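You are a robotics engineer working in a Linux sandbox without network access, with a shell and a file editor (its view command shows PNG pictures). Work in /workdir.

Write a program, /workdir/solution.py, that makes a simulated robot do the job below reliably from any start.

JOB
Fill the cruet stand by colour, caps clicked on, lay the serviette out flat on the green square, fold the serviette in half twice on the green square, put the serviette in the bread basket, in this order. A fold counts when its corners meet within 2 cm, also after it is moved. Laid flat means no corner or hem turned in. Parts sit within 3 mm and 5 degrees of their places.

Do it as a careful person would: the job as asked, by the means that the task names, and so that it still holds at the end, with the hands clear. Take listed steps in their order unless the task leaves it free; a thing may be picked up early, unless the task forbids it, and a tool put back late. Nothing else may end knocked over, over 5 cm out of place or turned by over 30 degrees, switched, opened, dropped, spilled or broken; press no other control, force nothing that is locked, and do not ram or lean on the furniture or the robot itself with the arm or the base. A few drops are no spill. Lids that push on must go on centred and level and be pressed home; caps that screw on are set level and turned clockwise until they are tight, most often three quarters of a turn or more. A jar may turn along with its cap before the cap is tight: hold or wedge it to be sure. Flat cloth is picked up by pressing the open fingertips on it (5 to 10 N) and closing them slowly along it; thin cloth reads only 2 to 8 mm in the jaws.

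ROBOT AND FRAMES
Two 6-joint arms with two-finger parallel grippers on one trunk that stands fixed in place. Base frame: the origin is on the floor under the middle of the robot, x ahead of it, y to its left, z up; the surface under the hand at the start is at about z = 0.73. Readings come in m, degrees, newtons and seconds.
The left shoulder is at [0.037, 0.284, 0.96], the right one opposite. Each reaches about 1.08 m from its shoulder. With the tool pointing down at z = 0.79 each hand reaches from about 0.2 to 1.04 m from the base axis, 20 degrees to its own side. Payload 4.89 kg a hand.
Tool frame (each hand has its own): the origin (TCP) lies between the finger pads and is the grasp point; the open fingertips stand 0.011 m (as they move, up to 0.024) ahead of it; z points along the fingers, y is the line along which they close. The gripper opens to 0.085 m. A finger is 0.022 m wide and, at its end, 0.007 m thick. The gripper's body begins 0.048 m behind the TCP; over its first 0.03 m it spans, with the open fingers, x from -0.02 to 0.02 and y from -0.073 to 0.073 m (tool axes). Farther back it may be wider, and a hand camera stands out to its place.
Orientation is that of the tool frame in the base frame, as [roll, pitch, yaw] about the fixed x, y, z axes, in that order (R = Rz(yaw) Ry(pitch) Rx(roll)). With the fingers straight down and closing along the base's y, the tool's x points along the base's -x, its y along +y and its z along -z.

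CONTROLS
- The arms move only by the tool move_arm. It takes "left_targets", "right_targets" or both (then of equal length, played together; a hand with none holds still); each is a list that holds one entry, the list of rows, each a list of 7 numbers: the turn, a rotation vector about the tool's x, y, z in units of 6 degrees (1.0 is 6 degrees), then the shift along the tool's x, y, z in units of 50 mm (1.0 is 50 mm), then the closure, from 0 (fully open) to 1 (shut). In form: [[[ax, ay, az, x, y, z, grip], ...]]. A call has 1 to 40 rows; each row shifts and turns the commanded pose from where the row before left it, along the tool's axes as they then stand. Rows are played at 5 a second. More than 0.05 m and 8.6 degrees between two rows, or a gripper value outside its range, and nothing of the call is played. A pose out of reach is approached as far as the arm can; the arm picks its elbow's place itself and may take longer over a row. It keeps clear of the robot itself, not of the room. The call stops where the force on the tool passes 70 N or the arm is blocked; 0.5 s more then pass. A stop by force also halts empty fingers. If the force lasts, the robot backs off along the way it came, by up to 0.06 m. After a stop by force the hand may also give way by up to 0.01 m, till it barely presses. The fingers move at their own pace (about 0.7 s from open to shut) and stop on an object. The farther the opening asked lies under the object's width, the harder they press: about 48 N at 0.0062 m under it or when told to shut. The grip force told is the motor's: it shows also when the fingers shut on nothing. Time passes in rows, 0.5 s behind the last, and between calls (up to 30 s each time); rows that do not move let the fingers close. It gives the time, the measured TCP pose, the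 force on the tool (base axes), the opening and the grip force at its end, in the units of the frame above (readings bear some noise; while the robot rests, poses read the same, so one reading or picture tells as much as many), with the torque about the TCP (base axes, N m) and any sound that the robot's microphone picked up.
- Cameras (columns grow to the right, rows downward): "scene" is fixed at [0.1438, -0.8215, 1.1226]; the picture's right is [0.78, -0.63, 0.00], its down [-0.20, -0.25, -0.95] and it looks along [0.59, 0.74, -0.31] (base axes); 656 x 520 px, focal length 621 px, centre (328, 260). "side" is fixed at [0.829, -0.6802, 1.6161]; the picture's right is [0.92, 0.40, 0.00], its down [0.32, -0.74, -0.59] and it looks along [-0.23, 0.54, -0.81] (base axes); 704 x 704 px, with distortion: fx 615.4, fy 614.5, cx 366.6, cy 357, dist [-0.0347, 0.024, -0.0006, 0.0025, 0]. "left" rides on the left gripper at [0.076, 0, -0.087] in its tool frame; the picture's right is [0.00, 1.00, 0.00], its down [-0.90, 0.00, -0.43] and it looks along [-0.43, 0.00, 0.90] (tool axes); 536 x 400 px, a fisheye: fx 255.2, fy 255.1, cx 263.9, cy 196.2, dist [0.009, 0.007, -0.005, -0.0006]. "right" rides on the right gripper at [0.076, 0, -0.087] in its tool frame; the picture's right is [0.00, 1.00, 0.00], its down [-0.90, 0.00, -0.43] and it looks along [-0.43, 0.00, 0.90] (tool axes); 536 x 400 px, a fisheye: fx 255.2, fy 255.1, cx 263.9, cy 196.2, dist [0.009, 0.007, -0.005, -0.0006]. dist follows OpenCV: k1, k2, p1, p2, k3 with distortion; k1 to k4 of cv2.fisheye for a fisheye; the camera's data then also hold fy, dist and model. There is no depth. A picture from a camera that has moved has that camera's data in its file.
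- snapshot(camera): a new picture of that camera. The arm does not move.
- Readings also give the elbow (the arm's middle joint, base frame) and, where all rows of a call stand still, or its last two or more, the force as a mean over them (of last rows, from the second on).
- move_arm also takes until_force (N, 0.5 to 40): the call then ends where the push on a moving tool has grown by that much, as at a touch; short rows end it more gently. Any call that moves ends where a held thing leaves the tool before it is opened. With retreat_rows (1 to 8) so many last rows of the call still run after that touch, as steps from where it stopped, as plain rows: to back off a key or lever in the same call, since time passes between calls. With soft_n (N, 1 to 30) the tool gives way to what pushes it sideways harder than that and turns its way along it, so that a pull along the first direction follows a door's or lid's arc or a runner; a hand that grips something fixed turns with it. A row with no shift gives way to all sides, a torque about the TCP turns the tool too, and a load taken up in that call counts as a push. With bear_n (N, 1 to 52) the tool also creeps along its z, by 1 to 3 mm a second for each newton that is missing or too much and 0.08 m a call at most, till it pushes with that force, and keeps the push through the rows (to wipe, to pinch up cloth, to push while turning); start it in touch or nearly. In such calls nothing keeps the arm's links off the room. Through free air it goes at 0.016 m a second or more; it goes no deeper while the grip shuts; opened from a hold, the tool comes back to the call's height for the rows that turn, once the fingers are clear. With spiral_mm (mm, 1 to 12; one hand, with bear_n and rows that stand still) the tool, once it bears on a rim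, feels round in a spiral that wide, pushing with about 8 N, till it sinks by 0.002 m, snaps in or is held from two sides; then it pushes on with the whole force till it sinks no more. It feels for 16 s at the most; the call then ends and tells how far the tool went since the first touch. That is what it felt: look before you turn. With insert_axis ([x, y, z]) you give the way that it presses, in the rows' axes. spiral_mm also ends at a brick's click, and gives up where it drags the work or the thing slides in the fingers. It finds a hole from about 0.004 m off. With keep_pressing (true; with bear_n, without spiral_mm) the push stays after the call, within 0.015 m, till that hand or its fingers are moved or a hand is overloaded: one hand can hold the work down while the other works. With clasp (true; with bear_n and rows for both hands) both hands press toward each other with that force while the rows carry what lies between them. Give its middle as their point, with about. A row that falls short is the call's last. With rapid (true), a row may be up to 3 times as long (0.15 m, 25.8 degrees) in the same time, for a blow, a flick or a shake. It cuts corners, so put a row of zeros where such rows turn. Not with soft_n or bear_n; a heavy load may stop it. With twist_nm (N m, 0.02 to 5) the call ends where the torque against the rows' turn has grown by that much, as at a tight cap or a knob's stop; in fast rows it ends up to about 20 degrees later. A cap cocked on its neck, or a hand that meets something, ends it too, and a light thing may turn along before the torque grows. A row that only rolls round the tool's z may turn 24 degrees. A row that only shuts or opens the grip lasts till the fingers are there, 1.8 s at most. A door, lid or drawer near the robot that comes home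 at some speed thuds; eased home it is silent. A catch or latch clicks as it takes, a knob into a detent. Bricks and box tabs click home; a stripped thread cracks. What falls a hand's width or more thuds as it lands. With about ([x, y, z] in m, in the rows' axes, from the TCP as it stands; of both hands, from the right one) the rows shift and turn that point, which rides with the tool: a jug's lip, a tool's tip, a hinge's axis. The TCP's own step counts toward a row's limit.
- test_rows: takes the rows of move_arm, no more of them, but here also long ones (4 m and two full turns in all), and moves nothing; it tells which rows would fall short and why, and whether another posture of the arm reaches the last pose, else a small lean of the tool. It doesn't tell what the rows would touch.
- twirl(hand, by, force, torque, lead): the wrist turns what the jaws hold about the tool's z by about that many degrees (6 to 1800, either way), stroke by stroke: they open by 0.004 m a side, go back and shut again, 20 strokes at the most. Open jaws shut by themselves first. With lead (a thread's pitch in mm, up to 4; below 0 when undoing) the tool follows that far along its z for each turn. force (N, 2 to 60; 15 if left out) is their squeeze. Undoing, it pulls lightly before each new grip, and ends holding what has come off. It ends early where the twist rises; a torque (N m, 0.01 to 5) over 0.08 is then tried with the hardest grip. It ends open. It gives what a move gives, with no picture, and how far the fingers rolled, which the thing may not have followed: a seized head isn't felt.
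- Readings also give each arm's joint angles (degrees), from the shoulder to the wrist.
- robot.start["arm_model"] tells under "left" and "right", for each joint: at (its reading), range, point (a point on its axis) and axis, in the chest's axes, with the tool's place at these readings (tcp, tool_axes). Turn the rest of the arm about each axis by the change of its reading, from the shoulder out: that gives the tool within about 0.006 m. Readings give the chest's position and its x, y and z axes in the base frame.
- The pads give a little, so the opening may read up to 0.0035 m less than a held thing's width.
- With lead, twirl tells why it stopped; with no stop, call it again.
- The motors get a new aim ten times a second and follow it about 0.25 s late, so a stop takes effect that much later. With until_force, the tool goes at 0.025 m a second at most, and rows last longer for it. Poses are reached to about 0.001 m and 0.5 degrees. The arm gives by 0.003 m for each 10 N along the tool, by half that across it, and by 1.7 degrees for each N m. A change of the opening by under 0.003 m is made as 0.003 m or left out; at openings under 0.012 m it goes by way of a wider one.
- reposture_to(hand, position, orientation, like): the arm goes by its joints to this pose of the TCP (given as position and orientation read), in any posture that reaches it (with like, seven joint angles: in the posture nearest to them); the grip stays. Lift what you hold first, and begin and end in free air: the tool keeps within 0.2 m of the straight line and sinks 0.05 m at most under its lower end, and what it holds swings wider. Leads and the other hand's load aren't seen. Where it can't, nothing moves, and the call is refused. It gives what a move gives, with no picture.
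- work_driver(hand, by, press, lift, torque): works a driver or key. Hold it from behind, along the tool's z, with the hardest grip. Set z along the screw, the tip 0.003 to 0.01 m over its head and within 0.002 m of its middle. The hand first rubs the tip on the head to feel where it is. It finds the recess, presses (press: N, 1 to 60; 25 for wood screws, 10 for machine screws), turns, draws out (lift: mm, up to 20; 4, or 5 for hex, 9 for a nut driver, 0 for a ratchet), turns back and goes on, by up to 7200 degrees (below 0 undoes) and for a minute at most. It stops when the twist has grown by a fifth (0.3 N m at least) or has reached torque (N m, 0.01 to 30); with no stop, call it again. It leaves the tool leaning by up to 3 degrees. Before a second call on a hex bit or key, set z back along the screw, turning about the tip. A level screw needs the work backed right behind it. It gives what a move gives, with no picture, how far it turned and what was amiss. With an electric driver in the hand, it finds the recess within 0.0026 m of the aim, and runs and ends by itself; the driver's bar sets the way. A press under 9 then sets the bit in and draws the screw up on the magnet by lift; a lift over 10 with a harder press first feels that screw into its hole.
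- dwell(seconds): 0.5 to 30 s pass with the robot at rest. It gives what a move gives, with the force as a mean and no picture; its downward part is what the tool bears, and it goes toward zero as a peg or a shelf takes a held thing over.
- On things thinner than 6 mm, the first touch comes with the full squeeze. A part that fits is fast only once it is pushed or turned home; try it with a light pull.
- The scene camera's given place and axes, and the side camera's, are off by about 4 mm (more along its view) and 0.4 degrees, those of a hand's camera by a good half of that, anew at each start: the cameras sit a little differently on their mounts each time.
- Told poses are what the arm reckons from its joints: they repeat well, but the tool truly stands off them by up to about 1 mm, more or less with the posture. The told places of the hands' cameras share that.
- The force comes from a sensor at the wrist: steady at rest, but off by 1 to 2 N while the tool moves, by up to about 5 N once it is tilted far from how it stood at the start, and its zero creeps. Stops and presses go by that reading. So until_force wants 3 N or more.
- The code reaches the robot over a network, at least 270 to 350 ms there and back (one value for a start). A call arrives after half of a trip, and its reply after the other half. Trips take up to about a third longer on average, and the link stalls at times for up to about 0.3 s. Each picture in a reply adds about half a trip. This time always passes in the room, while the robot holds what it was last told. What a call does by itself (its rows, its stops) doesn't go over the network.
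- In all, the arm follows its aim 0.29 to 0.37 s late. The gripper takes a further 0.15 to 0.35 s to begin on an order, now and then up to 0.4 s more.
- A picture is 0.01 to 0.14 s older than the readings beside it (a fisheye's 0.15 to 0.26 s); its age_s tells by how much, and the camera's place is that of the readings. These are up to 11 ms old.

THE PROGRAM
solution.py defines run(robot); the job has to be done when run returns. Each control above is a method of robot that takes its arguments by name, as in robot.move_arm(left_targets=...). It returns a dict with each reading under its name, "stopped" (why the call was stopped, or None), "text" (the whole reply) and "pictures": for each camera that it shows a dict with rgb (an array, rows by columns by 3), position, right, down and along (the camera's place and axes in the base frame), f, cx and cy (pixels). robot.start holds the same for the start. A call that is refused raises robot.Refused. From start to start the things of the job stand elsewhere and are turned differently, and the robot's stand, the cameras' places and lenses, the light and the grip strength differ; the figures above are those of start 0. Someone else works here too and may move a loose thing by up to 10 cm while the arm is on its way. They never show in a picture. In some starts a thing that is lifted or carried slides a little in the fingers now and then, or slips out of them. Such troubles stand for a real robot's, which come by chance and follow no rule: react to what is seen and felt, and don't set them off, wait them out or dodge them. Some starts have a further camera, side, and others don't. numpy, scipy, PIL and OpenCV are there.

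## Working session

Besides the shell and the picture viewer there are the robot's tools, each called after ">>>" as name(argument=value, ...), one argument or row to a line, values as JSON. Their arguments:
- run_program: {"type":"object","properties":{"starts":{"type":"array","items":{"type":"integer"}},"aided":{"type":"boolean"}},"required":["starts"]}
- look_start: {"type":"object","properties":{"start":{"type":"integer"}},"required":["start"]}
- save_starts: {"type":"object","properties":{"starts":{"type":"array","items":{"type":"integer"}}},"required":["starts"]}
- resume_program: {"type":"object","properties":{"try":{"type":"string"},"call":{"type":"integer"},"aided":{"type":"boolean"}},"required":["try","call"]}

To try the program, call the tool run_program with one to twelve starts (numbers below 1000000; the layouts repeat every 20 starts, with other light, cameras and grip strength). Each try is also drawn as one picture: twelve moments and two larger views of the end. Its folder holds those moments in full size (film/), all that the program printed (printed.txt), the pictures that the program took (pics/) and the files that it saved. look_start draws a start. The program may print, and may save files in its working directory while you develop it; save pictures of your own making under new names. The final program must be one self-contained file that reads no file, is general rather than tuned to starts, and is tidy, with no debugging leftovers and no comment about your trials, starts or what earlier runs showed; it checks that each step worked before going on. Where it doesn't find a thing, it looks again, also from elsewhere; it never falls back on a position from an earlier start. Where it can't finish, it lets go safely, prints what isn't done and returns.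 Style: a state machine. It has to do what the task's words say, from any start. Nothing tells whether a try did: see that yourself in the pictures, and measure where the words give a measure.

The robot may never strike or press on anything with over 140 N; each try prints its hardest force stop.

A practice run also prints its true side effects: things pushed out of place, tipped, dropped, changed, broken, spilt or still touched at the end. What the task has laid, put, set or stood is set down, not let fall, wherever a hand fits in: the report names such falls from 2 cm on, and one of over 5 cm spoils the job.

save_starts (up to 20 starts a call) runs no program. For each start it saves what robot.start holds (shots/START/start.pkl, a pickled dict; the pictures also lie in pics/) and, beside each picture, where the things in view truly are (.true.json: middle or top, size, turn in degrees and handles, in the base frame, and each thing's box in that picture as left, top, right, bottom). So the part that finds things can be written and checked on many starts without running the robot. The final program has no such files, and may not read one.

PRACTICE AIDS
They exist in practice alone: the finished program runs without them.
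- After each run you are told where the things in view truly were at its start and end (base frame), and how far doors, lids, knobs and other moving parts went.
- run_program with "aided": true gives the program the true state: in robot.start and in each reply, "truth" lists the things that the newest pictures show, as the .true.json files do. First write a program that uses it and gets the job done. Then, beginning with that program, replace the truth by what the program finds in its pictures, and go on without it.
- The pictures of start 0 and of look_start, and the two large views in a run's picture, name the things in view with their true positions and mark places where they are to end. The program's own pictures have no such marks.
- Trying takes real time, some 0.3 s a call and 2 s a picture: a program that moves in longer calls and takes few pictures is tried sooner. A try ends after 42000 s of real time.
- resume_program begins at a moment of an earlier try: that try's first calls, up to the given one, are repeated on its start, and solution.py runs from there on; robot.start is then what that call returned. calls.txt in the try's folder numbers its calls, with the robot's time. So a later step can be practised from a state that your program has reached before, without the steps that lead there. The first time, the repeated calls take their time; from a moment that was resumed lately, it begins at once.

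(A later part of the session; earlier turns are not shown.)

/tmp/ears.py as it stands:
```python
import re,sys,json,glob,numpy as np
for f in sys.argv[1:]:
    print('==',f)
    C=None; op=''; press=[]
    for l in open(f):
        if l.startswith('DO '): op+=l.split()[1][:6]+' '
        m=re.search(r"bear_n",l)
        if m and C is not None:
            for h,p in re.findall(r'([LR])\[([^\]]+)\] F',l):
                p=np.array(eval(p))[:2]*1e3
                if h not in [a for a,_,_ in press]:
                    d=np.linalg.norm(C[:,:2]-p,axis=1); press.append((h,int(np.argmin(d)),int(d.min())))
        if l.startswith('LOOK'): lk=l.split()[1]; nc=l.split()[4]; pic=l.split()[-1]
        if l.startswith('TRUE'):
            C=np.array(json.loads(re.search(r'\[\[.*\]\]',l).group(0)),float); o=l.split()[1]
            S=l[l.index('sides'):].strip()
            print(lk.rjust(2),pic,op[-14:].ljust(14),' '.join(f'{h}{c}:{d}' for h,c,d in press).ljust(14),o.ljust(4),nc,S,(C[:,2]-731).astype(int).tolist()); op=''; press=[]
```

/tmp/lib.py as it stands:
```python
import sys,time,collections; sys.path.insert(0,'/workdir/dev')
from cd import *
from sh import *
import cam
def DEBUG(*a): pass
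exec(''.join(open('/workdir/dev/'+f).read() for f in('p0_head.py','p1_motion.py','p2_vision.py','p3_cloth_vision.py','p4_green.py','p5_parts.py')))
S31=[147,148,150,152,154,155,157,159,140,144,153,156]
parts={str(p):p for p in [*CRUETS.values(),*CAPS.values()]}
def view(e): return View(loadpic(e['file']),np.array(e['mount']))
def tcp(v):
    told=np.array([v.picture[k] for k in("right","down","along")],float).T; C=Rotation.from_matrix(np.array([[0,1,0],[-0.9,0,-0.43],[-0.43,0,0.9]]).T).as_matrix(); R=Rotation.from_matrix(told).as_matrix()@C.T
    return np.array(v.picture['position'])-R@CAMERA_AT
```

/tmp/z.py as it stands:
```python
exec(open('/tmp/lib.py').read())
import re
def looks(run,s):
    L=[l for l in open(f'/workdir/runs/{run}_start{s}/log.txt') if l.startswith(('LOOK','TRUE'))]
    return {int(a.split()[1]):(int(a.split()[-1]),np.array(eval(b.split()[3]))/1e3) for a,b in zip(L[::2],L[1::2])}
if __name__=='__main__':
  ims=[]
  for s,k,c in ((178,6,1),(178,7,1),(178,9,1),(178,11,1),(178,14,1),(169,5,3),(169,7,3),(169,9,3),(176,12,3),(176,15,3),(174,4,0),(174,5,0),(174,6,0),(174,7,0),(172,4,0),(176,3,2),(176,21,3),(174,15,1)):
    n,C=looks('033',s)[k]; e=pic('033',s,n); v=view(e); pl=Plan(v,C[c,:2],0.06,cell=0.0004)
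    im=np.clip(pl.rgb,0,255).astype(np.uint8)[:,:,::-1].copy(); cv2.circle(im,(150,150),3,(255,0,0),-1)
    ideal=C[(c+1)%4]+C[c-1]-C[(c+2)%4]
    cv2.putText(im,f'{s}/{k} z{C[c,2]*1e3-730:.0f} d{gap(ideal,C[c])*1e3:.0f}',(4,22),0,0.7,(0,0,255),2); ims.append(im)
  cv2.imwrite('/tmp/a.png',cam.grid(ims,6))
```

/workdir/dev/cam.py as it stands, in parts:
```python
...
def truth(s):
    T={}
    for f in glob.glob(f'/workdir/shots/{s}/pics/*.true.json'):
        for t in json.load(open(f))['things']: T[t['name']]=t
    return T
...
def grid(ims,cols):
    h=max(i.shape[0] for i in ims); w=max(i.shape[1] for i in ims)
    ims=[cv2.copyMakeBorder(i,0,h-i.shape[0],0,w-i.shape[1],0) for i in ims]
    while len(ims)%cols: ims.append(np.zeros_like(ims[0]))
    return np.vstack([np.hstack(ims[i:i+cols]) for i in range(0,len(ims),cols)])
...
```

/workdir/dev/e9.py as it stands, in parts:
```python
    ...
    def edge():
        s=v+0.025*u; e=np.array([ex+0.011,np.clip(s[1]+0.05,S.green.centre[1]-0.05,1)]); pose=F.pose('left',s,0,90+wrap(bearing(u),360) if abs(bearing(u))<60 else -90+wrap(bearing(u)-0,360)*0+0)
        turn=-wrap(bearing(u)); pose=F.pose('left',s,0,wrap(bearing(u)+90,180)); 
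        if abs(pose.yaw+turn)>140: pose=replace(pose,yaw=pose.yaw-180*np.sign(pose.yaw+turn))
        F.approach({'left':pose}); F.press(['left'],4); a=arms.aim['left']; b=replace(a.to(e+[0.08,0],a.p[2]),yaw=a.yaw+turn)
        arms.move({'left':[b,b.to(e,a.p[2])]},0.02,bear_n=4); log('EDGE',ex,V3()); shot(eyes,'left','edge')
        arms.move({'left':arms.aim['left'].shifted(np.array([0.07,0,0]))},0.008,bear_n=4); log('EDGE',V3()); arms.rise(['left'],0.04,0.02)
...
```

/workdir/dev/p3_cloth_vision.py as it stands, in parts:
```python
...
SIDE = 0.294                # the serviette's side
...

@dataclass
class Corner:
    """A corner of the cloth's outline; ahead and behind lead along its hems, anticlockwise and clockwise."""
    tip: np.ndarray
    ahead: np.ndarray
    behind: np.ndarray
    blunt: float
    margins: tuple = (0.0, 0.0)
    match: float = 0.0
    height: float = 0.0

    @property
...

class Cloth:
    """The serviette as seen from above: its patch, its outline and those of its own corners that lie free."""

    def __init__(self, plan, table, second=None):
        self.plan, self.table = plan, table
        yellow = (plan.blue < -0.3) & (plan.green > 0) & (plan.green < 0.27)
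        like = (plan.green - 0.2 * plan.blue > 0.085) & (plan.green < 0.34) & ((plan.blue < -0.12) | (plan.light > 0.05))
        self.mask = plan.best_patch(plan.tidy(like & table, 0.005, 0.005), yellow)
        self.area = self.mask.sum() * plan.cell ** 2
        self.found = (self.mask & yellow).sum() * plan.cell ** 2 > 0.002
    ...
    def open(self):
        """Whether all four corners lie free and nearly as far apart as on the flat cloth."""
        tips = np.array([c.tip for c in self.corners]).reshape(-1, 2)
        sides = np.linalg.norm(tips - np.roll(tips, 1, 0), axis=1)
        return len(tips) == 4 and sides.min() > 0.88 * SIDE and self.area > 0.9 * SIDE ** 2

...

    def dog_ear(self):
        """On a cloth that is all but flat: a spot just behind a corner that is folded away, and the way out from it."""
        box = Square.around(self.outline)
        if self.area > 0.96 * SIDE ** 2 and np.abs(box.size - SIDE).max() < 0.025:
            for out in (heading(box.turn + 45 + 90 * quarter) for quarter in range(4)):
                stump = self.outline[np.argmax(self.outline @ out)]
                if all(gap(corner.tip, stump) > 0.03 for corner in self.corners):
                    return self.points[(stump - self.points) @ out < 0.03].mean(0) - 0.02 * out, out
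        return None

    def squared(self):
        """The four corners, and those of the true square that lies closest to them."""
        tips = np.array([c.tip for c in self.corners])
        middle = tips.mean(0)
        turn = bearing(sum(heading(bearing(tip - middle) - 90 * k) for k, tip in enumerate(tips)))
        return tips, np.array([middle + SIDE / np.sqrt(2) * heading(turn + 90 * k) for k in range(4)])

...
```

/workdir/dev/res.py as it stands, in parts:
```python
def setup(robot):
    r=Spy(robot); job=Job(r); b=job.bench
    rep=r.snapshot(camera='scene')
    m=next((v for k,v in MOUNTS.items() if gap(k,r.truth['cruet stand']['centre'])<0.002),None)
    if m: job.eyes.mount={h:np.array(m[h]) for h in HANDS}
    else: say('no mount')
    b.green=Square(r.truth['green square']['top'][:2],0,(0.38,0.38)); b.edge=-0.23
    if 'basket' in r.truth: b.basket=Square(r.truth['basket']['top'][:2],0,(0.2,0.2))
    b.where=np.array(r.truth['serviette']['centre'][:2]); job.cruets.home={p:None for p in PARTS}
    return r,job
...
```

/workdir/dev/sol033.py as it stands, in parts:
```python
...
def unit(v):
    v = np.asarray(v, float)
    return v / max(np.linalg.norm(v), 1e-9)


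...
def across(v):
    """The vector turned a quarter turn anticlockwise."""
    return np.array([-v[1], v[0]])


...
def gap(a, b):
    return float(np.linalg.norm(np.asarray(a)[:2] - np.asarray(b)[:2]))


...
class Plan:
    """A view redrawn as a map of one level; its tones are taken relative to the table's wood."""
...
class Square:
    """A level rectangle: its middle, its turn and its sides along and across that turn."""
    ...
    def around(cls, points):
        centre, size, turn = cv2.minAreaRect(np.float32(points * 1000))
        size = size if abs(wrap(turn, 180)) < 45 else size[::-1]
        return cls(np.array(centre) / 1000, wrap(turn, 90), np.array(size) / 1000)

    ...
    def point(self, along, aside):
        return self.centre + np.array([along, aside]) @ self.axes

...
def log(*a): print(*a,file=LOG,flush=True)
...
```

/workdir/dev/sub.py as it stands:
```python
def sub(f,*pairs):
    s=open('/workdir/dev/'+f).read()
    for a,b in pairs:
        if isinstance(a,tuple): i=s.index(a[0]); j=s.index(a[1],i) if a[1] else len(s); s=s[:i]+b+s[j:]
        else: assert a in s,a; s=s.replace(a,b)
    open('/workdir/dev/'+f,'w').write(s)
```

```bash
cd /workdir; python3 /tmp/ears.py runs/033_start168/log.txt runs/033_start170/log.txt runs/033_start171/log.txt runs/033_start173/log.txt  | cut -c1-150
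```

```text
== runs/033_start168/log.txt
 1 183 ick pick pick                 0.3  1 sides [107, 88, 159, 176] diags 202 160 [0, 0, 0, 0]
 2 192 tease          L0:29          0.48 2 sides [204, 108, 164, 270] diags 250 248 [0, 0, 0, 0]
 3 210 lift_a         L3:34 R2:36    0.99 4 sides [292, 267, 294, 296] diags 401 412 [0, 0, 3, 0]
 4 219 square         L3:26 R0:17    0.99 4 sides [294, 291, 291, 297] diags 417 413 [0, 0, 3, 0]
 5 236 to_edg         L0:41 R1:42    0.97 2 sides [287, 289, 295, 295] diags 412 413 [-13, -6, 4, 0]
 6 249 fold                          0.5  4 sides [3, 293, 3, 296] diags 295 294 [3, 4, 2, 0]
 7 287 turn_h         L0:29 R1:127   0.52 4 sides [3, 293, 3, 296] diags 294 294 [2, 4, 1, 0]
 8 296 to_edg         L1:139 R1:37   0.49 4 sides [4, 291, 6, 291] diags 289 293 [3, -4, -10, 0]
 9 309 fold                          0.24 1 sides [2, 9, 3, 8] diags 9 8 [0, 0, 3, 0]
10 322 corner         L0:96          0.26 1 sides [5, 10, 3, 11] diags 9 10 [-8, -7, -5, -11]
11 335 into_b                        0.26 1 sides [1, 8, 5, 9] diags 8 9 [5, 5, 9, 4]
== runs/033_start170/log.txt
 1 154 ick pick pick                 0.35 1 sides [161, 99, 175, 182] diags 230 200 [0, 2, 0, 0]
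 2 163 tease          L0:12          0.66 2 sides [215, 202, 215, 291] diags 359 284 [0, 0, 0, 0]
 3 181 lift_a         L3:33 R2:36    0.99 4 sides [291, 289, 293, 294] diags 416 409 [0, 0, 3, 0]
 4 196 to_edg         L0:46 R1:43    0.97 2 sides [282, 289, 292, 292] diags 409 408 [-17, -10, 3, 0]
 5 209 fold                          0.5  4 sides [8, 296, 5, 291] diags 294 293 [7, 2, 1, 0]
 6 232 turn_h         L3:29 R1:121   0.51 4 sides [6, 297, 5, 292] diags 296 293 [4, 2, 1, 0]
 7 250 lift_a         L1:122 R1:26   0.49 2 sides [15, 282, 10, 293] diags 279 297 [6, 8, 5, 0]
 8 268 lift_a         L0:120 R1:107  0.51 2 sides [14, 249, 81, 287] diags 287 252 [4, 0, 9, 0]
 9 277 tease          L2:17          0.51 2 sides [14, 250, 89, 297] diags 297 254 [4, 0, 3, 0]
10 295 lift_a         L0:109 R1:56   0.51 3 sides [60, 270, 62, 292] diags 314 259 [2, 5, 7, 0]
11 313 lift_a         L3:36 R2:29    0.98 4 sides [294, 294, 286, 289] diags 413 410 [0, 0, 5, 0]
12 321 to_edg         L0:45 R1:39    0.97 2 sides [289, 291, 286, 287] diags 410 405 [-13, -15, 4, 0]
13 334 fold                          0.49 4 sides [3, 290, 14, 287] diags 285 292 [2, 6, 4, 0]
14 343 turn_h         L0:31 R1:117   0.51 3 sides [3, 293, 13, 290] diags 288 295 [2, 7, 2, 0]
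15 351 to_edg         L1:129 R2:33   0.51 4 sides [3, 294, 13, 291] diags 289 296 [2, 1, 0, 0]
16 364 fold                          0.28 1 sides [2, 24, 14, 15] diags 17 22 [1, 0, 4, 0]
17 377 corner         L0:90          0.27 1 sides [8, 25, 15, 18] diags 17 22 [-6, -11, -6, -13]
18 390 into_b                        0.35 1 sides [244, 26, 12, 264] diags 21 270 [4, 5, 4, 8]
19 403 shake_         R0:70          0.3  1 sides [80, 126, 35, 160] diags 131 139 [0, 20, 5, 0]
20 412 tease          L2:104         0.34 1 sides [88, 168, 25, 226] diags 192 201 [0, 3, 0, 0]
21 421 tease          L3:21          0.36 1 sides [128, 178, 22, 261] diags 200 241 [0, 3, 0, 0]
22 439 lift_a         L2:97 R3:33    0.83 3 sides [293, 277, 169, 236] diags 257 393 [0, 0, 1, 0]
23 457 lift_a         L0:34 R3:36    0.96 4 sides [288, 288, 286, 279] diags 409 398 [7, 0, 6, 0]
24 466 square         L0:24 R1:25    0.97 4 sides [289, 292, 294, 277] diags 410 404 [5, 1, 5, 0]
25 475 square         L3:22 R2:20    0.98 4 sides [294, 288, 295, 295] diags 417 412 [6, 1, 3, 0]
26 483 to_edg         L1:42 R2:45    0.98 4 sides [292, 294, 294, 294] diags 417 413 [5, -1, -4, 0]
== runs/033_start171/log.txt
 1 161 e_s pick pick                 0.31 0 sides [130, 86, 162, 182] diags 198 185 [0, 0, 0, 0]
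 2 168 tease          L0:25          0.36 1 sides [179, 85, 157, 210] diags 219 208 [0, 0, 0, 0]
 3 177 tease          L2:24          0.47 2 sides [203, 89, 263, 227] diags 304 240 [0, 2, 0, 0]
 4 195 lift_a         L3:32 R2:33    0.95 4 sides [270, 261, 289, 290] diags 377 407 [0, 4, 0, 1]
 5 204 square         L3:24 R2:22    0.98 4 sides [292, 287, 292, 296] diags 415 410 [0, 4, 0, 0]
 6 219 to_edg         L0:42 R1:40    0.95 2 sides [282, 284, 294, 294] diags 407 409 [-15, -2, 0, 0]
 7 232 fold                          0.49 4 sides [12, 294, 5, 294] diags 298 290 [10, 3, 0, 0]
 8 255 turn_h         L0:28 R1:126   0.51 4 sides [11, 294, 5, 293] diags 297 291 [8, 2, 0, 0]
 9 264 to_edg         L1:136 R1:37   0.51 4 sides [10, 292, 6, 294] diags 297 289 [8, 0, -2, 0]
10 277 fold                          0.27 1 sides [6, 16, 6, 20] diags 19 16 [2, 2, 7, 0]
11 290 corner         L0:91          0.27 0 sides [13, 16, 5, 27] diags 19 22 [0, -1, 3, -13]
12 303 into_b                        0.34 1 sides [249, 19, 5, 264] diags 20 265 [4, 4, 8, 0]
13 316 shake_         R0:69          0.26 1 sides [79, 165, 15, 128] diags 156 130 [10, 4, 13, 0]
14 325 tease          L2:88          0.28 1 sides [79, 175, 7, 137] diags 173 139 [12, 2, 9, 0]
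15 334 tease          L3:24          0.28 1 sides [80, 175, 8, 135] diags 172 138 [11, 2, 9, 0]
16 352 lift_a         L1:48 R3:30    0.85 3 sides [281, 293, 252, 192] diags 304 398 [0, 3, 25, 0]
17 370 lift_a set_do  L0:31 R3:35    0.41 2 sides [246, 214, 49, 154] diags 244 115 [8, 16, 1, 7]
18 385 lift_a set_do  L3:37          0.41 2 sides [231, 205, 42, 146] diags 234 111 [20, 12, 1, 8]
19 403 lift_a set_do  L0:61 R3:42    0.35 0 sides [216, 154, 104, 86] diags 233 144 [0, 0, 8, 0]
20 412 tease          L2:24          0.67 1 sides [249, 233, 157, 244] diags 378 209 [24, 2, 3, 0]
21 432 lift_a set_do  L3:15 R2:32    0.37 0 sides [186, 111, 179, 108] diags 290 78 [0, 4, 24, 0]
22 439 tease          L2:41          0.37 1 sides [186, 124, 173, 115] diags 296 67 [0, 2, 23, 0]
23 449 tease          L1:67          0.38 0 sides [188, 122, 174, 114] diags 296 72 [0, 1, 23, 0]
24 456 tease          L3:43          0.57 0 sides [250, 122, 169, 128] diags 290 160 [0, 1, 11, 0]
25 463 tease          L2:51          0.67 1 sides [268, 127, 185, 126] diags 310 175 [4, 0, 11, 0]
26 481 lift_a         L1:76 R0:42    0.63 1 sides [213, 139, 285, 222] diags 406 151 [0, 4, 16, 2]
27 491 shake_         L1:106         0.35 1 sides [66, 157, 141, 131] diags 68 203 [4, 21, 36, 0]
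== runs/033_start173/log.txt
 1 158 ick pick pick                 0.31 1 sides [104, 95, 174, 159] diags 195 171 [0, 0, 0, 0]
 2 167 tease          L0:32          0.37 2 sides [196, 99, 184, 141] diags 218 229 [0, 0, 0, 2]
 3 178 tease          L3:23          0.58 1 sides [216, 115, 227, 247] diags 232 313 [0, 0, 0, 2]
 4 187 tease          L0:29          0.72 2 sides [222, 169, 232, 290] diags 328 306 [0, 2, 0, 2]
 5 205 lift_a         L3:34 R2:32    0.9  4 sides [291, 234, 287, 281] diags 403 368 [0, 0, 2, 2]
 6 214 square         L3:22 R0:23    0.97 4 sides [294, 291, 286, 285] diags 407 411 [0, 0, 3, 1]
 7 229 to_edg         L0:44 R1:43    0.97 2 sides [285, 290, 290, 283] diags 401 412 [-15, -5, 3, 1]
 8 242 fold                          0.49 4 sides [4, 291, 12, 283] diags 281 293 [4, 2, 2, 0]
 9 267 turn_h         L0:32 R1:119   0.5  4 sides [3, 292, 11, 284] diags 282 294 [2, 1, 2, 0]
10 276 to_edg         L1:132 R2:30   0.5  4 sides [3, 294, 11, 287] diags 285 296 [2, -1, -1, 0]
11 289 fold                          0.26 1 sides [2, 18, 6, 11] diags 13 16 [1, 0, 0, 0]
12 302 corner         L0:94          0.26 1 sides [4, 19, 8, 12] diags 13 17 [-8, -9, -9, -11]
13 315 into_b                        0.26 1 sides [1, 18, 8, 11] diags 11 18 [5, 4, 5, 4]
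```

```bash
cd /workdir; python3 - <<'E'
import sys; sys.path.insert(0,'dev')
from sub import sub
sub('p3_cloth_vision.py',(("    def dog_ear(self):","    def squared(self):"),'''    def tucks(self):
        """On a cloth that is all but flat: for each corner of the full square, the straight edge that cuts most off it."""
        box = Square.around(self.outline)
        hull = cv2.approxPolyDP(cv2.convexHull(np.float32(self.outline * 1000)), 1.5, True)[:, 0] / 1000
        edges = [(a, b, -across(unit(b - a))) for a, b in zip(hull, np.roll(hull, -1, 0)) if gap(a, b) > 0.014]
        for signs in itertools.product((1, -1), repeat=2):
            tip = box.point(*signs * np.maximum(SIDE - box.size / 2, box.size / 2))
            a, b, out = max(edges, key=lambda edge: (tip - edge[0]) @ edge[2])
            foot = a + np.clip((tip - a) @ across(out), 0, gap(a, b)) * across(out)
            yield Tuck(foot, out, (tip - a) @ out, all(gap(corner.tip, foot) > 0.04 for corner in self.corners))

'''),('''class Cloth:
''','''@dataclass
class Tuck:
    """The fold of a corner or hem that is turned in: a point of it, the way out from it and the flap's depth."""
    foot: np.ndarray
    out: np.ndarray
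    depth: float
    hides_corner: bool


class Cloth:
'''))
E
cat > /tmp/tk.py <<'E'
exec(open('/tmp/z.py').read().split("if __name__")[0])
import pickle,os
def cloth_at(run,s,k):
    n,C=looks(run,s)[k]; e=pic(run,s,n); v=view(e); mid=C[:,:2].mean(0); pl=Plan(v,mid,0.3)
    gx=truth(s%20)['green square']['top'][0] if False else 0
    return Cloth(pl,np.ones(pl.seen.shape,bool)),C
if __name__=='__main__':
  ims=[]; run=sys.argv[1]
  for s in map(int,sys.argv[2:]):
    L=[l.split() for l in open(f'/workdir/runs/{run}_start{s}/log.txt') if l.startswith('LOOK')]
    for l in L:
        k=int(l[1]); A=float([x for x in l if re.match(r'A\d',x)][0][1:])
        if A<0.8*SIDE**2 or l[l.index('flat')+1]=='True' or l[2]=='to_edge': continue
        cl,C=cloth_at(run,s,k); pl=cl.plan
        im=np.clip(pl.rgb,0,255).astype(np.uint8)[:,:,::-1].copy(); px=lambda q:tuple(map(int,((np.asarray(q)[:2]-pl.origin)/pl.cell)[::-1].round()))
        for q in C: cv2.circle(im,px(q),4,(255,0,0),-1)
        for c in cl.corners: cv2.circle(im,px(c.tip),10,(0,0,0),2)
        T=sorted(cl.tucks(),key=lambda t:(-t.hides_corner,-t.depth))
        for i,t in enumerate(T):
            if t.hides_corner or i==0: cv2.arrowedLine(im,px(t.foot-t.depth*t.out),px(t.foot+t.depth*t.out),(0,0,255) if t.hides_corner else (255,0,255),3,tipLength=0.2)
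        im=im[90:510,90:510].copy(); cv2.putText(im,f'{s}/{k} {cl.area/SIDE**2:.2f} d{T[0].depth*1e3:.0f} {"O" if cl.open else ""}',(4,30),0,1.0,(0,0,255),3)
        ims.append(cv2.resize(im,None,fx=0.5,fy=0.5,interpolation=cv2.INTER_AREA))
  print(len(ims)); cv2.imwrite('/tmp/a.png',cam.grid(ims,8))
E
python3 /tmp/tk.py 033 169 172 174 176 178
```

```text
64
```

View /tmp/a.png

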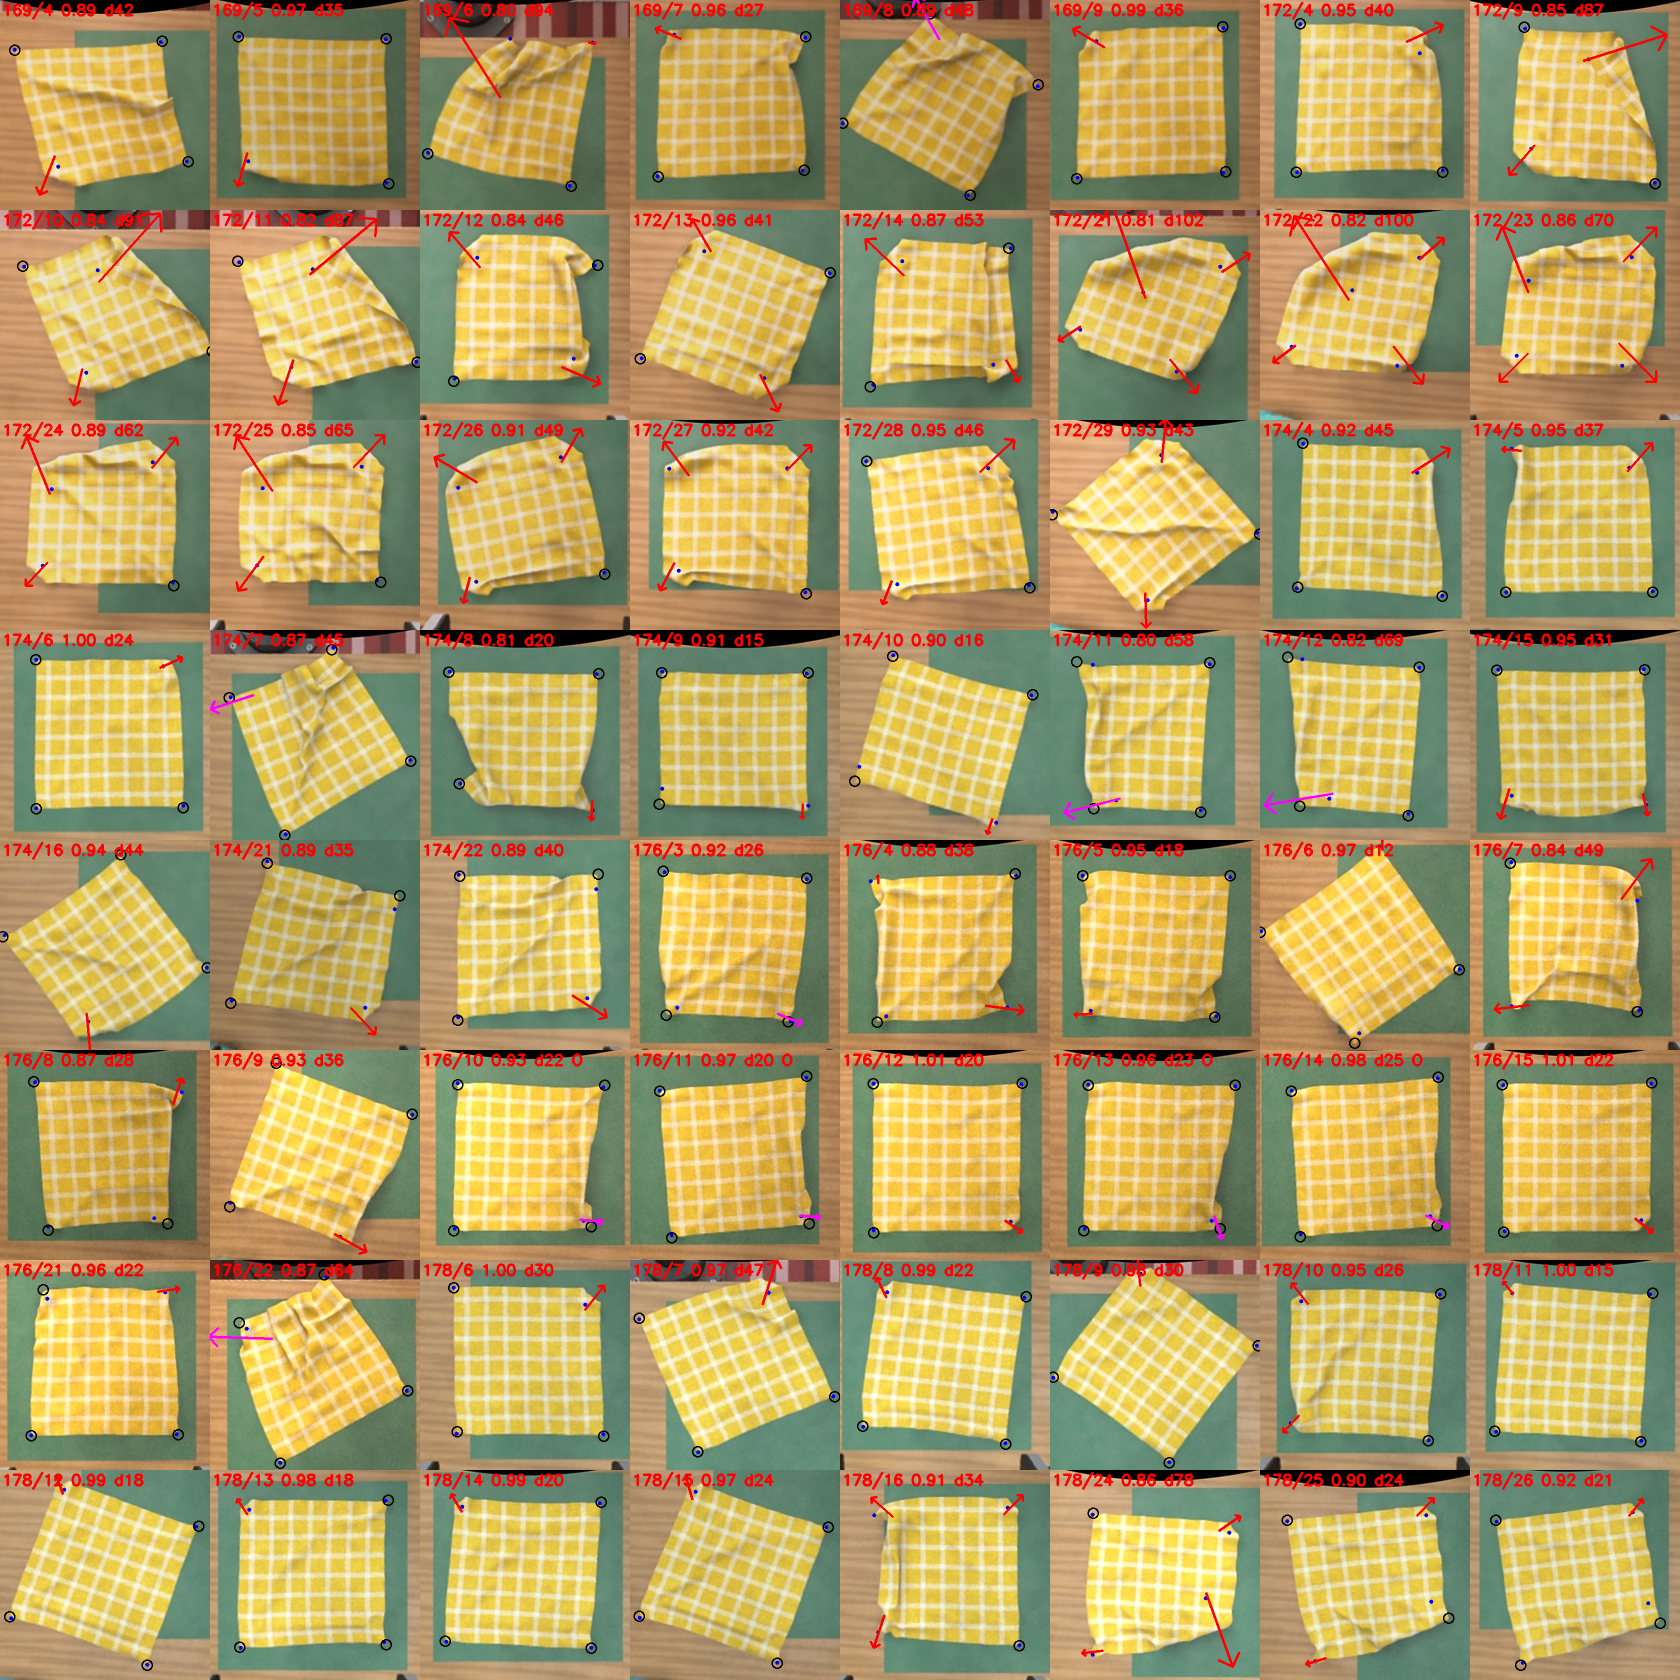

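```bash
cd /workdir; grep -n -B6 -A14 "DO set_down" runs/033_start169/log.txt | grep -v "^.*TRUE\|STATE" | cut -c1-330 | head -60; grep -h -o "stopped.*\|the held thing left[^L]*" runs/033_start1*/log.txt | cut -c1-200 | sort | uniq -c | sort -rn | head
```

```text
411-#258 t2818 c599.0 mv   L[0.7442, 0.3515, 0.755] F[0.9, -1.4, 7.5] w0.0015
412-P left 0.0015
413-#259 t2833 c600.8 mv {'bear_n': 9}  R[0.5185, 0.3321, 0.7528] F[-1.9, -1.2, 10.3] w0.0408
414-#260 t2864 c603.9 mv   R[0.532, 0.3463, 0.7547] F[-2.0, -1.8, 8.5] w0.002
415-P right 0.002
416-#261 t2919 c609.0 mv  stopped in row 20 (left hand): the held thing left the tool; the commanded pose is now the measured one L[0.8109, 0.3032, 1.109] F[-0.5, 0.0, -0.2] w0.0 R[0.8076, 0.0954, 1.1102] F[-1.1, 0.7, -1.5] w0.002
417:DO set_down call 261
418-#262 t2937 c610.8 mv   L[0.8108, 0.3035, 1.1367] F[-0.3, -0.4, 0.0] w0.04
419-#263 t2971 c614.4 mv   L[0.4799, 0.6204, 1.0595] F[0.3, -0.1, 0.2] w0.04
420-#264 t3035 c620.9 mv   R[0.6708, 0.152, 0.7571] F[-0.5, -0.6, 1.1] w0.002
421-#265 t3055 c622.7 mv {'bear_n': 4}  R[0.6709, 0.152, 0.7566] F[-0.9, -0.1, 3.8] w0.002
422-#266 t3083 c625.8 mv   R[0.6705, 0.1522, 0.7521] F[-1.7, 0.1, 4.7] w0.0545
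423-#267 t3093 c627.4 mv   R[0.6703, 0.1516, 0.7901] F[-1.1, 0.1, -0.2] w0.054
425-#268 t3104 c632.5 mv   R[0.4793, -0.3797, 1.06] F[-0.5, 0.6, 0.3] w0.0393
426-#269 t3116 c637.4 mv   L[0.725, -0.0126, 1.0765] F[0.1, -0.1, -0.1] w0.0848
427-#270 t3118 c637.4 snapshot {'camera': 'left'} 
428-LOOK 10 set_dow A0.0265 0 0 open False flat False f2 False f4 False box [0.083 0.32 ] 0 -0.031 0.037 pic 270
431-DO tease call 270
--
484-DO lift_and_lay call 303
485-#304 t3486 c708.4 mv   L[0.6272, 0.0529, 0.7837] F[-0.3, -0.3, -0.3] w0.0395 R[0.5192, -0.0175, 0.7845] F[-0.4, 0.4, -0.4] w0.0393
486-#305 t3493 c709.8 mv   L[0.6274, 0.0521, 0.758] F[-0.3, -0.1, 0.0] w0.0395 R[0.5186, -0.018, 0.7576] F[-0.6, 0.1, -0.5] w0.0393
487-#306 t3506 c711.5 mv {'bear_n': 9}  L[0.6273, 0.0522, 0.7558] F[-1.3, -0.1, 9.0] w0.04
488-#307 t3536 c714.7 mv   L[0.6226, 0.0338, 0.7575] F[-0.3, 3.1, 9.1] w0.0005
489-P left 0.0005
490:DO set_down call 307
491-#308 t3552 c716.4 mv {'bear_n': 4}  L[0.6222, 0.0334, 0.7576] F[-0.1, 1.2, 4.4] w0.0
492-#309 t3580 c719.6 mv   L[0.6208, 0.0331, 0.7535] F[-2.0, 0.0, 5.6] w0.054
493-#310 t3590 c721.1 mv   L[0.6209, 0.0333, 0.7918] F[-0.7, 0.4, -0.1] w0.054
494-#311 t3596 c722.9 mv   L[0.6213, 0.0331, 0.8242] F[-0.7, 0.7, 0.1] w0.04
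495-#312 t3599 c724.1 mv   R[0.5182, -0.0179, 0.7874] F[-0.4, 0.7, -1.0] w0.0393
497-#313 t3606 c727.6 mv   R[0.4795, -0.3799, 1.06] F[-0.7, 0.1, 0.0] w0.0393
498-#314 t3612 c730.4 mv   L[0.6782, 0.1128, 1.075] F[-0.4, -0.4, -0.9] w0.0853
499-#315 t3614 c730.4 snapshot {'camera': 'left'} 
500-LOOK 15 set_dow A0.0281 1 0 open False flat False f2 False f4 False box [0.087 0.355] -28 -0.043 0.029 pic 315
503-DO shake_out call 315
504-#316 t3621 c733.6 mv   L[0.6425, 0.0904, 0.7815] F[-0.8, -0.8, 0.0] w0.0395
--
649-#415 t5190 c950.3 mv {'bear_n': 9}  R[0.5383, 0.1144, 0.7533] F[-1.4, 0.1, 3.3] w0.0408 right hand out of reach, approached as far as the arm can: row 2 (row 2: the arm would meet the robot's body; short by 0.0 m and 0.0 degrees)
650-#416 t5205 c951.4 mv {'bear_n': 9}  R[0.5383, 0.1144, 0.7533] F[-1.2, 0.0, 3.4] w0.0408 right hand out of reach, approached as far as the arm can: row 1 (row 1: the arm would meet the robot's body; short by 0.0 m and 0.0 degrees)
651-#417 t5219 c952.5 mv {'bear_n': 9}  R[0.5383, 0.1144, 0.7533] F[-1.2, 0.0, 3.4] w0.0408 right hand out of reach, approached as far as the arm can: row 1 (row 1: the arm would meet the robot's body; short by 0.0 m and 0.0 degrees)
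652-#418 t5261 c955.7 mv   R[0.5396, 0.115, 0.7552] F[1.6, -0.4, 5.7] w0.0025
653-P right 0.0025
654-#419 t5280 c957.0 mv   L[0.729, 0.1318, 0.7908] F[-2.2, -0.3, -0.4] w0.0015 R[0.5389, 0.1144, 0.8066] F[1.4, 0.0, -0.2] w0.0025 left hand out of reach, approached as far as the arm can: row 2 (row 2: the arm would meet the other arm; short by 0.013 m and 0.0 degrees)
655:DO set_down call 419
656-#420 t5302 c958.8 mv   R[0.539, 0.1149, 0.8337] F[-0.7, 0.1, -0.4] w0.0405
657-#421 t5316 c960.0 mv   R[0.5391, 0.1148, 0.8337] F[-0.7, 0.0, -0.4] w0.0405 right hand out of reach, approached as far as the arm can: row 1 (row 1: the arm would meet the other arm; short by 0.034 m and 0.0 degrees)
658-#422 t5331 c961.1 mv   L[0.7289, 0.1316, 0.819] F[-0.2, -0.6, -0.7] w0.0015 left hand out of reach, approached as far as the arm can: row 1 (row 1: the arm would meet the other arm; short by 0.006 m and 0.0 degrees)
659-#423 t5348 c962.9 mv   L[0.7292, 0.1318, 0.8169] F[-0.3, -0.7, -0.5] w0.0395
661-#424 t5352 c964.0 mv   R[0.5384, 0.1148, 0.8597] F[-0.9, -0.3, -0.2] w0.0405 right hand out of reach, approached as far as the arm can: row 1 (row 1: the arm would meet the other arm; short by 0.009 m and 0.0 degrees)
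662-#425 t5355 c965.2 mv   L[0.729, 0.132, 0.8398] F[-0.9, -0.4, -0.4] w0.0395 left hand out of reach, approached as far as the arm can: row 1 (row 1: the arm would meet the other arm; short by 0.02 m and 0.0 degrees)
663-#426 t5358 c965.2 snapshot {'camera': 'left'} 
664-#427 t5362 c967.0 mv   R[0.5387, 0.1146, 0.8816] F[-0.3, 0.2, 0.2] w0.0405 right hand out of reach, approached as far as the arm can: row 1 (row 1: the arm would meet the other arm; short by 0.02 m and 0.0 degrees)
665-#428 t5367 c968.7 mv   L[0.7288, 0.1321, 0.8586] F[-0.2, 0.0, -0.5] w0.0853 left hand out of reach, approached as far as the arm can: row 1 (row 1: the arm would meet the other arm; short by 0.006 m and 0.0 degrees)
666-#429 t5370 c968.7 snapshot {'camera': 'left'} 
667-#430 t5381 c973.1 mv   R[0.48, -0.3791, 1.0585] F[-0.7, 0.5, -0.1] w0.0405
668-#431 t5388 c975.9 mv   L[0.7207, 0.1338, 1.114] F[-0.9, -0.5, -0.2] w0.0853
669-#432 t5391 c975.9 snapshot {'camera': 'left'} 
      1 stopped in row 9 (right hand): touch R[0.7026, -0.5132, 0.8131] F[0.1, -0.3, 1.5] w0.0311
      1 stopped in row 9 (right hand): touch R[0.7012, -0.3898, 0.8583] F[-0.3, -0.3, 0.5] w0.0255
      1 stopped in row 9 (right hand): touch R[0.7012, -0.324, 0.8583] F[-0.6, -0.8, 1.4] w0.0255
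      1 stopped in row 9 (right hand): touch R[0.7009, -0.3791, 0.8578] F[-0.5, 0.2, 1.4] w0.0255
      1 stopped in row 9 (right hand): touch R[0.6988, -0.4419, 0.8134] F[-0.1, 0.6, 1.1] w0.0315
      1 stopped in row 9 (right hand): touch R[0.6977, -0.4799, 0.8132] F[0.0, 0.1, 0.8] w0.0312
      1 stopped in row 9 (right hand): touch R[0.6971, -0.4196, 0.8127] F[-0.1, -0.1, 1.6] w0.0316
      1 stopped in row 9 (right hand): touch R[0.6942, -0.291, 0.8579] F[-0.2, -0.1, 1.1] w0.026
      1 stopped in row 9 (right hand): touch R[0.6532, -0.459, 0.8123] F[-0.5, 0.2, 2.1] w0.0315
      1 stopped in row 9 (right hand): touch R[0.653, -0.5192, 0.8126] F[-0.6, 0.3, 1.3] w0.0319
```

```bash
cd /workdir; python3 - <<'E'
import re,glob
for f in sorted(glob.glob('runs/033_start*/log.txt')):
    op=''; last=None
    for l in open(f):
        if l.startswith('DO '): op=l.split()[1]+' '+l.split()[-1]
        if l.startswith('STATE'): st=l.split()[1]
        if ' mv ' in l and ('out of reach' in l or 'held thing' in l or 'blocked' in l or 'passes' in l):
            if last==op: continue
            last=op
            why=re.findall(r'(\w+) hand out of reach.*?\(row (\d+): ([^;]*); short by ([\d.]+)',l) or re.findall(r'stopped in row (\d+ \(\w+ hand\)): (.{25})',l)
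            print(f[-11:-8],st[:12],op,l.split()[0],re.findall(r'[LR]\[[^\]]*\]',l),why)
E
```

```text
169 spread lift_and_lay 254 #261 ['L[0.8109, 0.3032, 1.109]', 'R[0.8076, 0.0954, 1.1102]'] [('20 (left hand)', 'the held thing left the t')]
169 spread lift_and_lay 410 #415 ['R[0.5383, 0.1144, 0.7533]'] [('right', '2', "the arm would meet the robot's body", '0.0')]
169 spread set_down 419 #421 ['R[0.5391, 0.1148, 0.8337]'] [('right', '1', 'the arm would meet the other arm', '0.034')]
170 spread lift_and_lay 253 #259 ['R[0.6092, 0.3273, 0.7555]'] [('right', '9', 'joint 3 at its end (1 is at the shoulder)', '0.004')]
171 spread lift_and_lay 355 #362 ['L[0.7275, 0.1815, 1.0227]', 'R[0.5416, 0.1444, 1.029]'] [('left', '10', 'the arm would meet the other arm', '0.021')]
172 spread lift_and_lay 254 #261 ['L[0.7798, 0.1327, 1.0181]', 'R[0.5799, 0.1265, 1.0194]'] [('left', '9', 'the arm would meet the other arm', '0.004')]
172 spread lift_and_lay 504 #513 ['L[0.7915, 0.3564, 0.7613]', 'R[0.7819, 0.1543, 0.7576]'] [('left', '23', 'the arm would meet the other arm', '0.005')]
174 spread lift_and_lay 452 #459 ['L[0.7492, 0.0819, 1.021]', 'R[0.5604, 0.0712, 1.0273]'] [('left', '10', 'the arm would meet the other arm', '0.019')]
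175 place_part pick 129 #134 ['R[0.4658, -0.3626, 0.8057]'] [('13 (right hand)', 'the held thing left the t')]
175 turn_over turn_upright 163 #165 ['R[0.7288, -0.1203, 0.7912]'] [('19 (right hand)', 'the held thing left the t')]
175 corners_to_e corners_to_edge 440 #448 ['L[0.4221, 0.3086, 0.7802]'] [('2 (left hand)', 'the held thing left the t')]
176 spread lift_and_lay 348 #356 ['L[0.762, 0.3293, 1.1085]', 'R[0.7601, 0.069, 1.1087]'] [('7 (right hand)', 'the held thing left the t')]
178 spread lift_and_lay 465 #472 ['L[0.7714, 0.2695, 1.0239]', 'R[0.582, 0.2152, 1.0259]'] [('left', '10', 'the arm would meet the other arm', '0.013')]
```

```bash
cd /workdir; cat > /tmp/folds.py <<'E'
import re,sys,json,glob,numpy as np
for f in sorted(glob.glob(f'runs/{sys.argv[1]}_start*/log.txt')):
    C=None; op=''
    for l in open(f):
        if l.startswith('DO '): op=l.split()[1]
        if l.startswith('LOOK'): lk=l.split()[1]; info=l[l.index('f2'):l.index('pic')]
        if l.startswith('TRUE'):
            N=np.array(json.loads(re.search(r'\[\[.*\]\]',l).group(0)),float)
            sp=int(max(np.linalg.norm(a-b) for a in N for b in N))
            if op=='fold':
                o=np.argsort(C[:,0]); near,far=o[:2],o[2:]
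                if abs(C[near[0],1]-C[near[1],1])>100:
                    near=near[np.argsort(-C[near,1])]; far=far[np.argsort(-C[far,1])]
                    print(f[-11:-8],lk,'fold1 L,R',(N[near]-N[far])[:,:2].astype(int).tolist(),'farmove',(N[far]-C[far])[:,:2].astype(int).tolist(),info)
                else:
                    near=near[np.argsort(C[near,2])]; far=far[np.argsort(C[far,2])]
                    print(f[-11:-8],lk,'  fold2 mean',(N[near].mean(0)-N[far].mean(0))[:2].astype(int),'rel',(N[[*near,*far]]-N[far].mean(0))[:,:2].astype(int).tolist(),'farmove',(N[far]-C[far])[:,:2].mean(0).astype(int),sp,info)
            elif op in('corners_to_edge','into_basket','turn_half'): print(f[-11:-8],lk,'      ',op,sp if op!='turn_half' else '',info)
            C=N; op=''
E
python3 /tmp/folds.py 033
```

```text
168 6 fold1 L,R [[1, -1], [0, 2]] farmove [[2, 0], [3, -1]] f2 True f4 False box [0.149 0.297] -1 -0.002 0.002 
168 7        turn_half  f2 True f4 False box [0.299 0.149] 14 -0.002 0.005 
168 9   fold2 mean [ 7 -3] rel [[7, -3], [8, -3], [1, 0], [-1, 0]] farmove [1 0] 9 f2 False f4 True box [0.149 0.15 ] 0 -0.004 0.003 
168 10        corners_to_edge 10 f2 False f4 False box [0.123 0.147] -6 -0.008 0.007 
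168 11        into_basket 9 f2 False f4 True box [0.151 0.151] 14 -0.005 0.004 
170 5 fold1 L,R [[-3, 3], [-5, -2]] farmove [[1, -1], [4, 0]] f2 True f4 False box [0.147 0.298] 1 -0.003 0.003 
170 6        turn_half  f2 False f4 False box [0.299 0.147] 14 -0.002 0.008 
170 13 fold1 L,R [[0, -2], [-13, -5]] farmove [[2, 1], [1, 1]] f2 True f4 False box [0.146 0.295] -1 -0.005 0.005 
170 14        turn_half  f2 True f4 False box [0.297 0.147] 13 -0.004 0.006 
170 16   fold2 mean [18 -2] rel [[14, -7], [23, 3], [1, 0], [-1, 0]] farmove [-11  -1] 24 f2 False f4 True box [0.156 0.149] 0 -0.007 0.004 
170 17        corners_to_edge 24 f2 False f4 False box [0.124 0.153] -5 -0.007 0.006 
170 18        into_basket 270 f2 False f4 False box [0.145 0.242] 11 -0.039 0.026 
171 7 fold1 L,R [[-5, 4], [-2, 4]] farmove [[0, -2], [-2, -2]] f2 True f4 False box [0.147 0.299] 0 -0.004 0.003 
171 8        turn_half  f2 True f4 False box [0.301 0.148] 14 -0.002 0.004 
171 10   fold2 mean [15 -8] rel [[16, -8], [13, -8], [-1, -2], [1, 2]] farmove [0 0] 20 f2 False f4 True box [0.155 0.153] -1 -0.009 0.003 
171 11        corners_to_edge 26 f2 False f4 False box [0.126 0.153] -5 -0.01 0.018 
171 12        into_basket 265 f2 False f4 False box [0.146 0.231] 8 -0.034 0.029 
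173 8 fold1 L,R [[0, -2], [-6, -10]] farmove [[1, 0], [0, 0]] f2 True f4 False box [0.144 0.295] 0 -0.004 0.004 
173 9        turn_half  f2 True f4 False box [0.296 0.145] 13 -0.005 0.004 
173 11   fold2 mean [14  1] rel [[17, 3], [12, 0], [1, 0], [-1, 0]] farmove [-10  -3] 18 f2 False f4 True box [0.152 0.148] -1 -0.004 0.002 
173 12        corners_to_edge 19 f2 False f4 False box [0.121 0.15 ] -6 -0.007 0.006 
173 13        into_basket 18 f2 False f4 True box [0.15  0.154] 8 -0.006 0.003 
175 8 fold1 L,R [[4, 2], [-8, -2]] farmove [[2, -1], [4, -1]] f2 True f4 False box [0.148 0.299] 0 -0.003 0.003 
175 9        turn_half  f2 True f4 False box [0.3   0.148] 14 -0.002 0.004 
175 11   fold2 mean [23  1] rel [[23, 0], [23, 3], [-1, 2], [1, -2]] farmove [-9 -2] 24 f2 False f4 True box [0.158 0.15 ] 0 -0.003 0.002 
175 12        corners_to_edge 24 f2 False f4 False box [0.122 0.156] -6 -0.007 0.007 
175 13        into_basket 259 f2 False f4 False box [0.149 0.245] -4 -0.033 0.021 
177 12 fold1 L,R [[5, 1], [-5, 0]] farmove [[1, 0], [5, 1]] f2 True f4 False box [0.148 0.298] 0 -0.003 0.003 
177 13        turn_half  f2 True f4 False box [0.298 0.149] 14 -0.002 0.002 
177 15   fold2 mean [13 -2] rel [[13, -3], [14, 0], [1, 1], [-1, -1]] farmove [-3 -1] 15 f2 False f4 True box [0.151 0.15 ] -1 -0.006 0.003 
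177 16        corners_to_edge 24 f2 False f4 False box [0.124 0.148] -6 -0.008 0.007 
177 17        into_basket 30 f2 False f4 True box [0.153 0.152] 13 -0.007 0.003 
179 6 fold1 L,R [[0, 3], [-2, -5]] farmove [[4, 0], [0, 0]] f2 True f4 False box [0.147 0.298] -1 -0.003 0.004 
179 7        turn_half  f2 False f4 False box [0.3   0.147] 14 -0.003 0.008 
179 17 fold1 L,R [[3, 0], [2, 1]] farmove [[0, 0], [1, 1]] f2 True f4 False box [0.147 0.297] 0 -0.003 0.005 
179 18        turn_half  f2 True f4 False box [0.298 0.147] 13 -0.003 0.006 
179 20   fold2 mean [11 -3] rel [[11, -4], [12, -2], [1, 2], [-1, -2]] farmove [-2  0] 13 f2 False f4 True box [0.152 0.151] -2 -0.005 0.003 
179 21        corners_to_edge 13 f2 False f4 False box [0.123 0.151] -6 -0.007 0.007 
179 22        into_basket 12 f2 False f4 False box [0.15  0.153] 11 -0.019 0.004 
```

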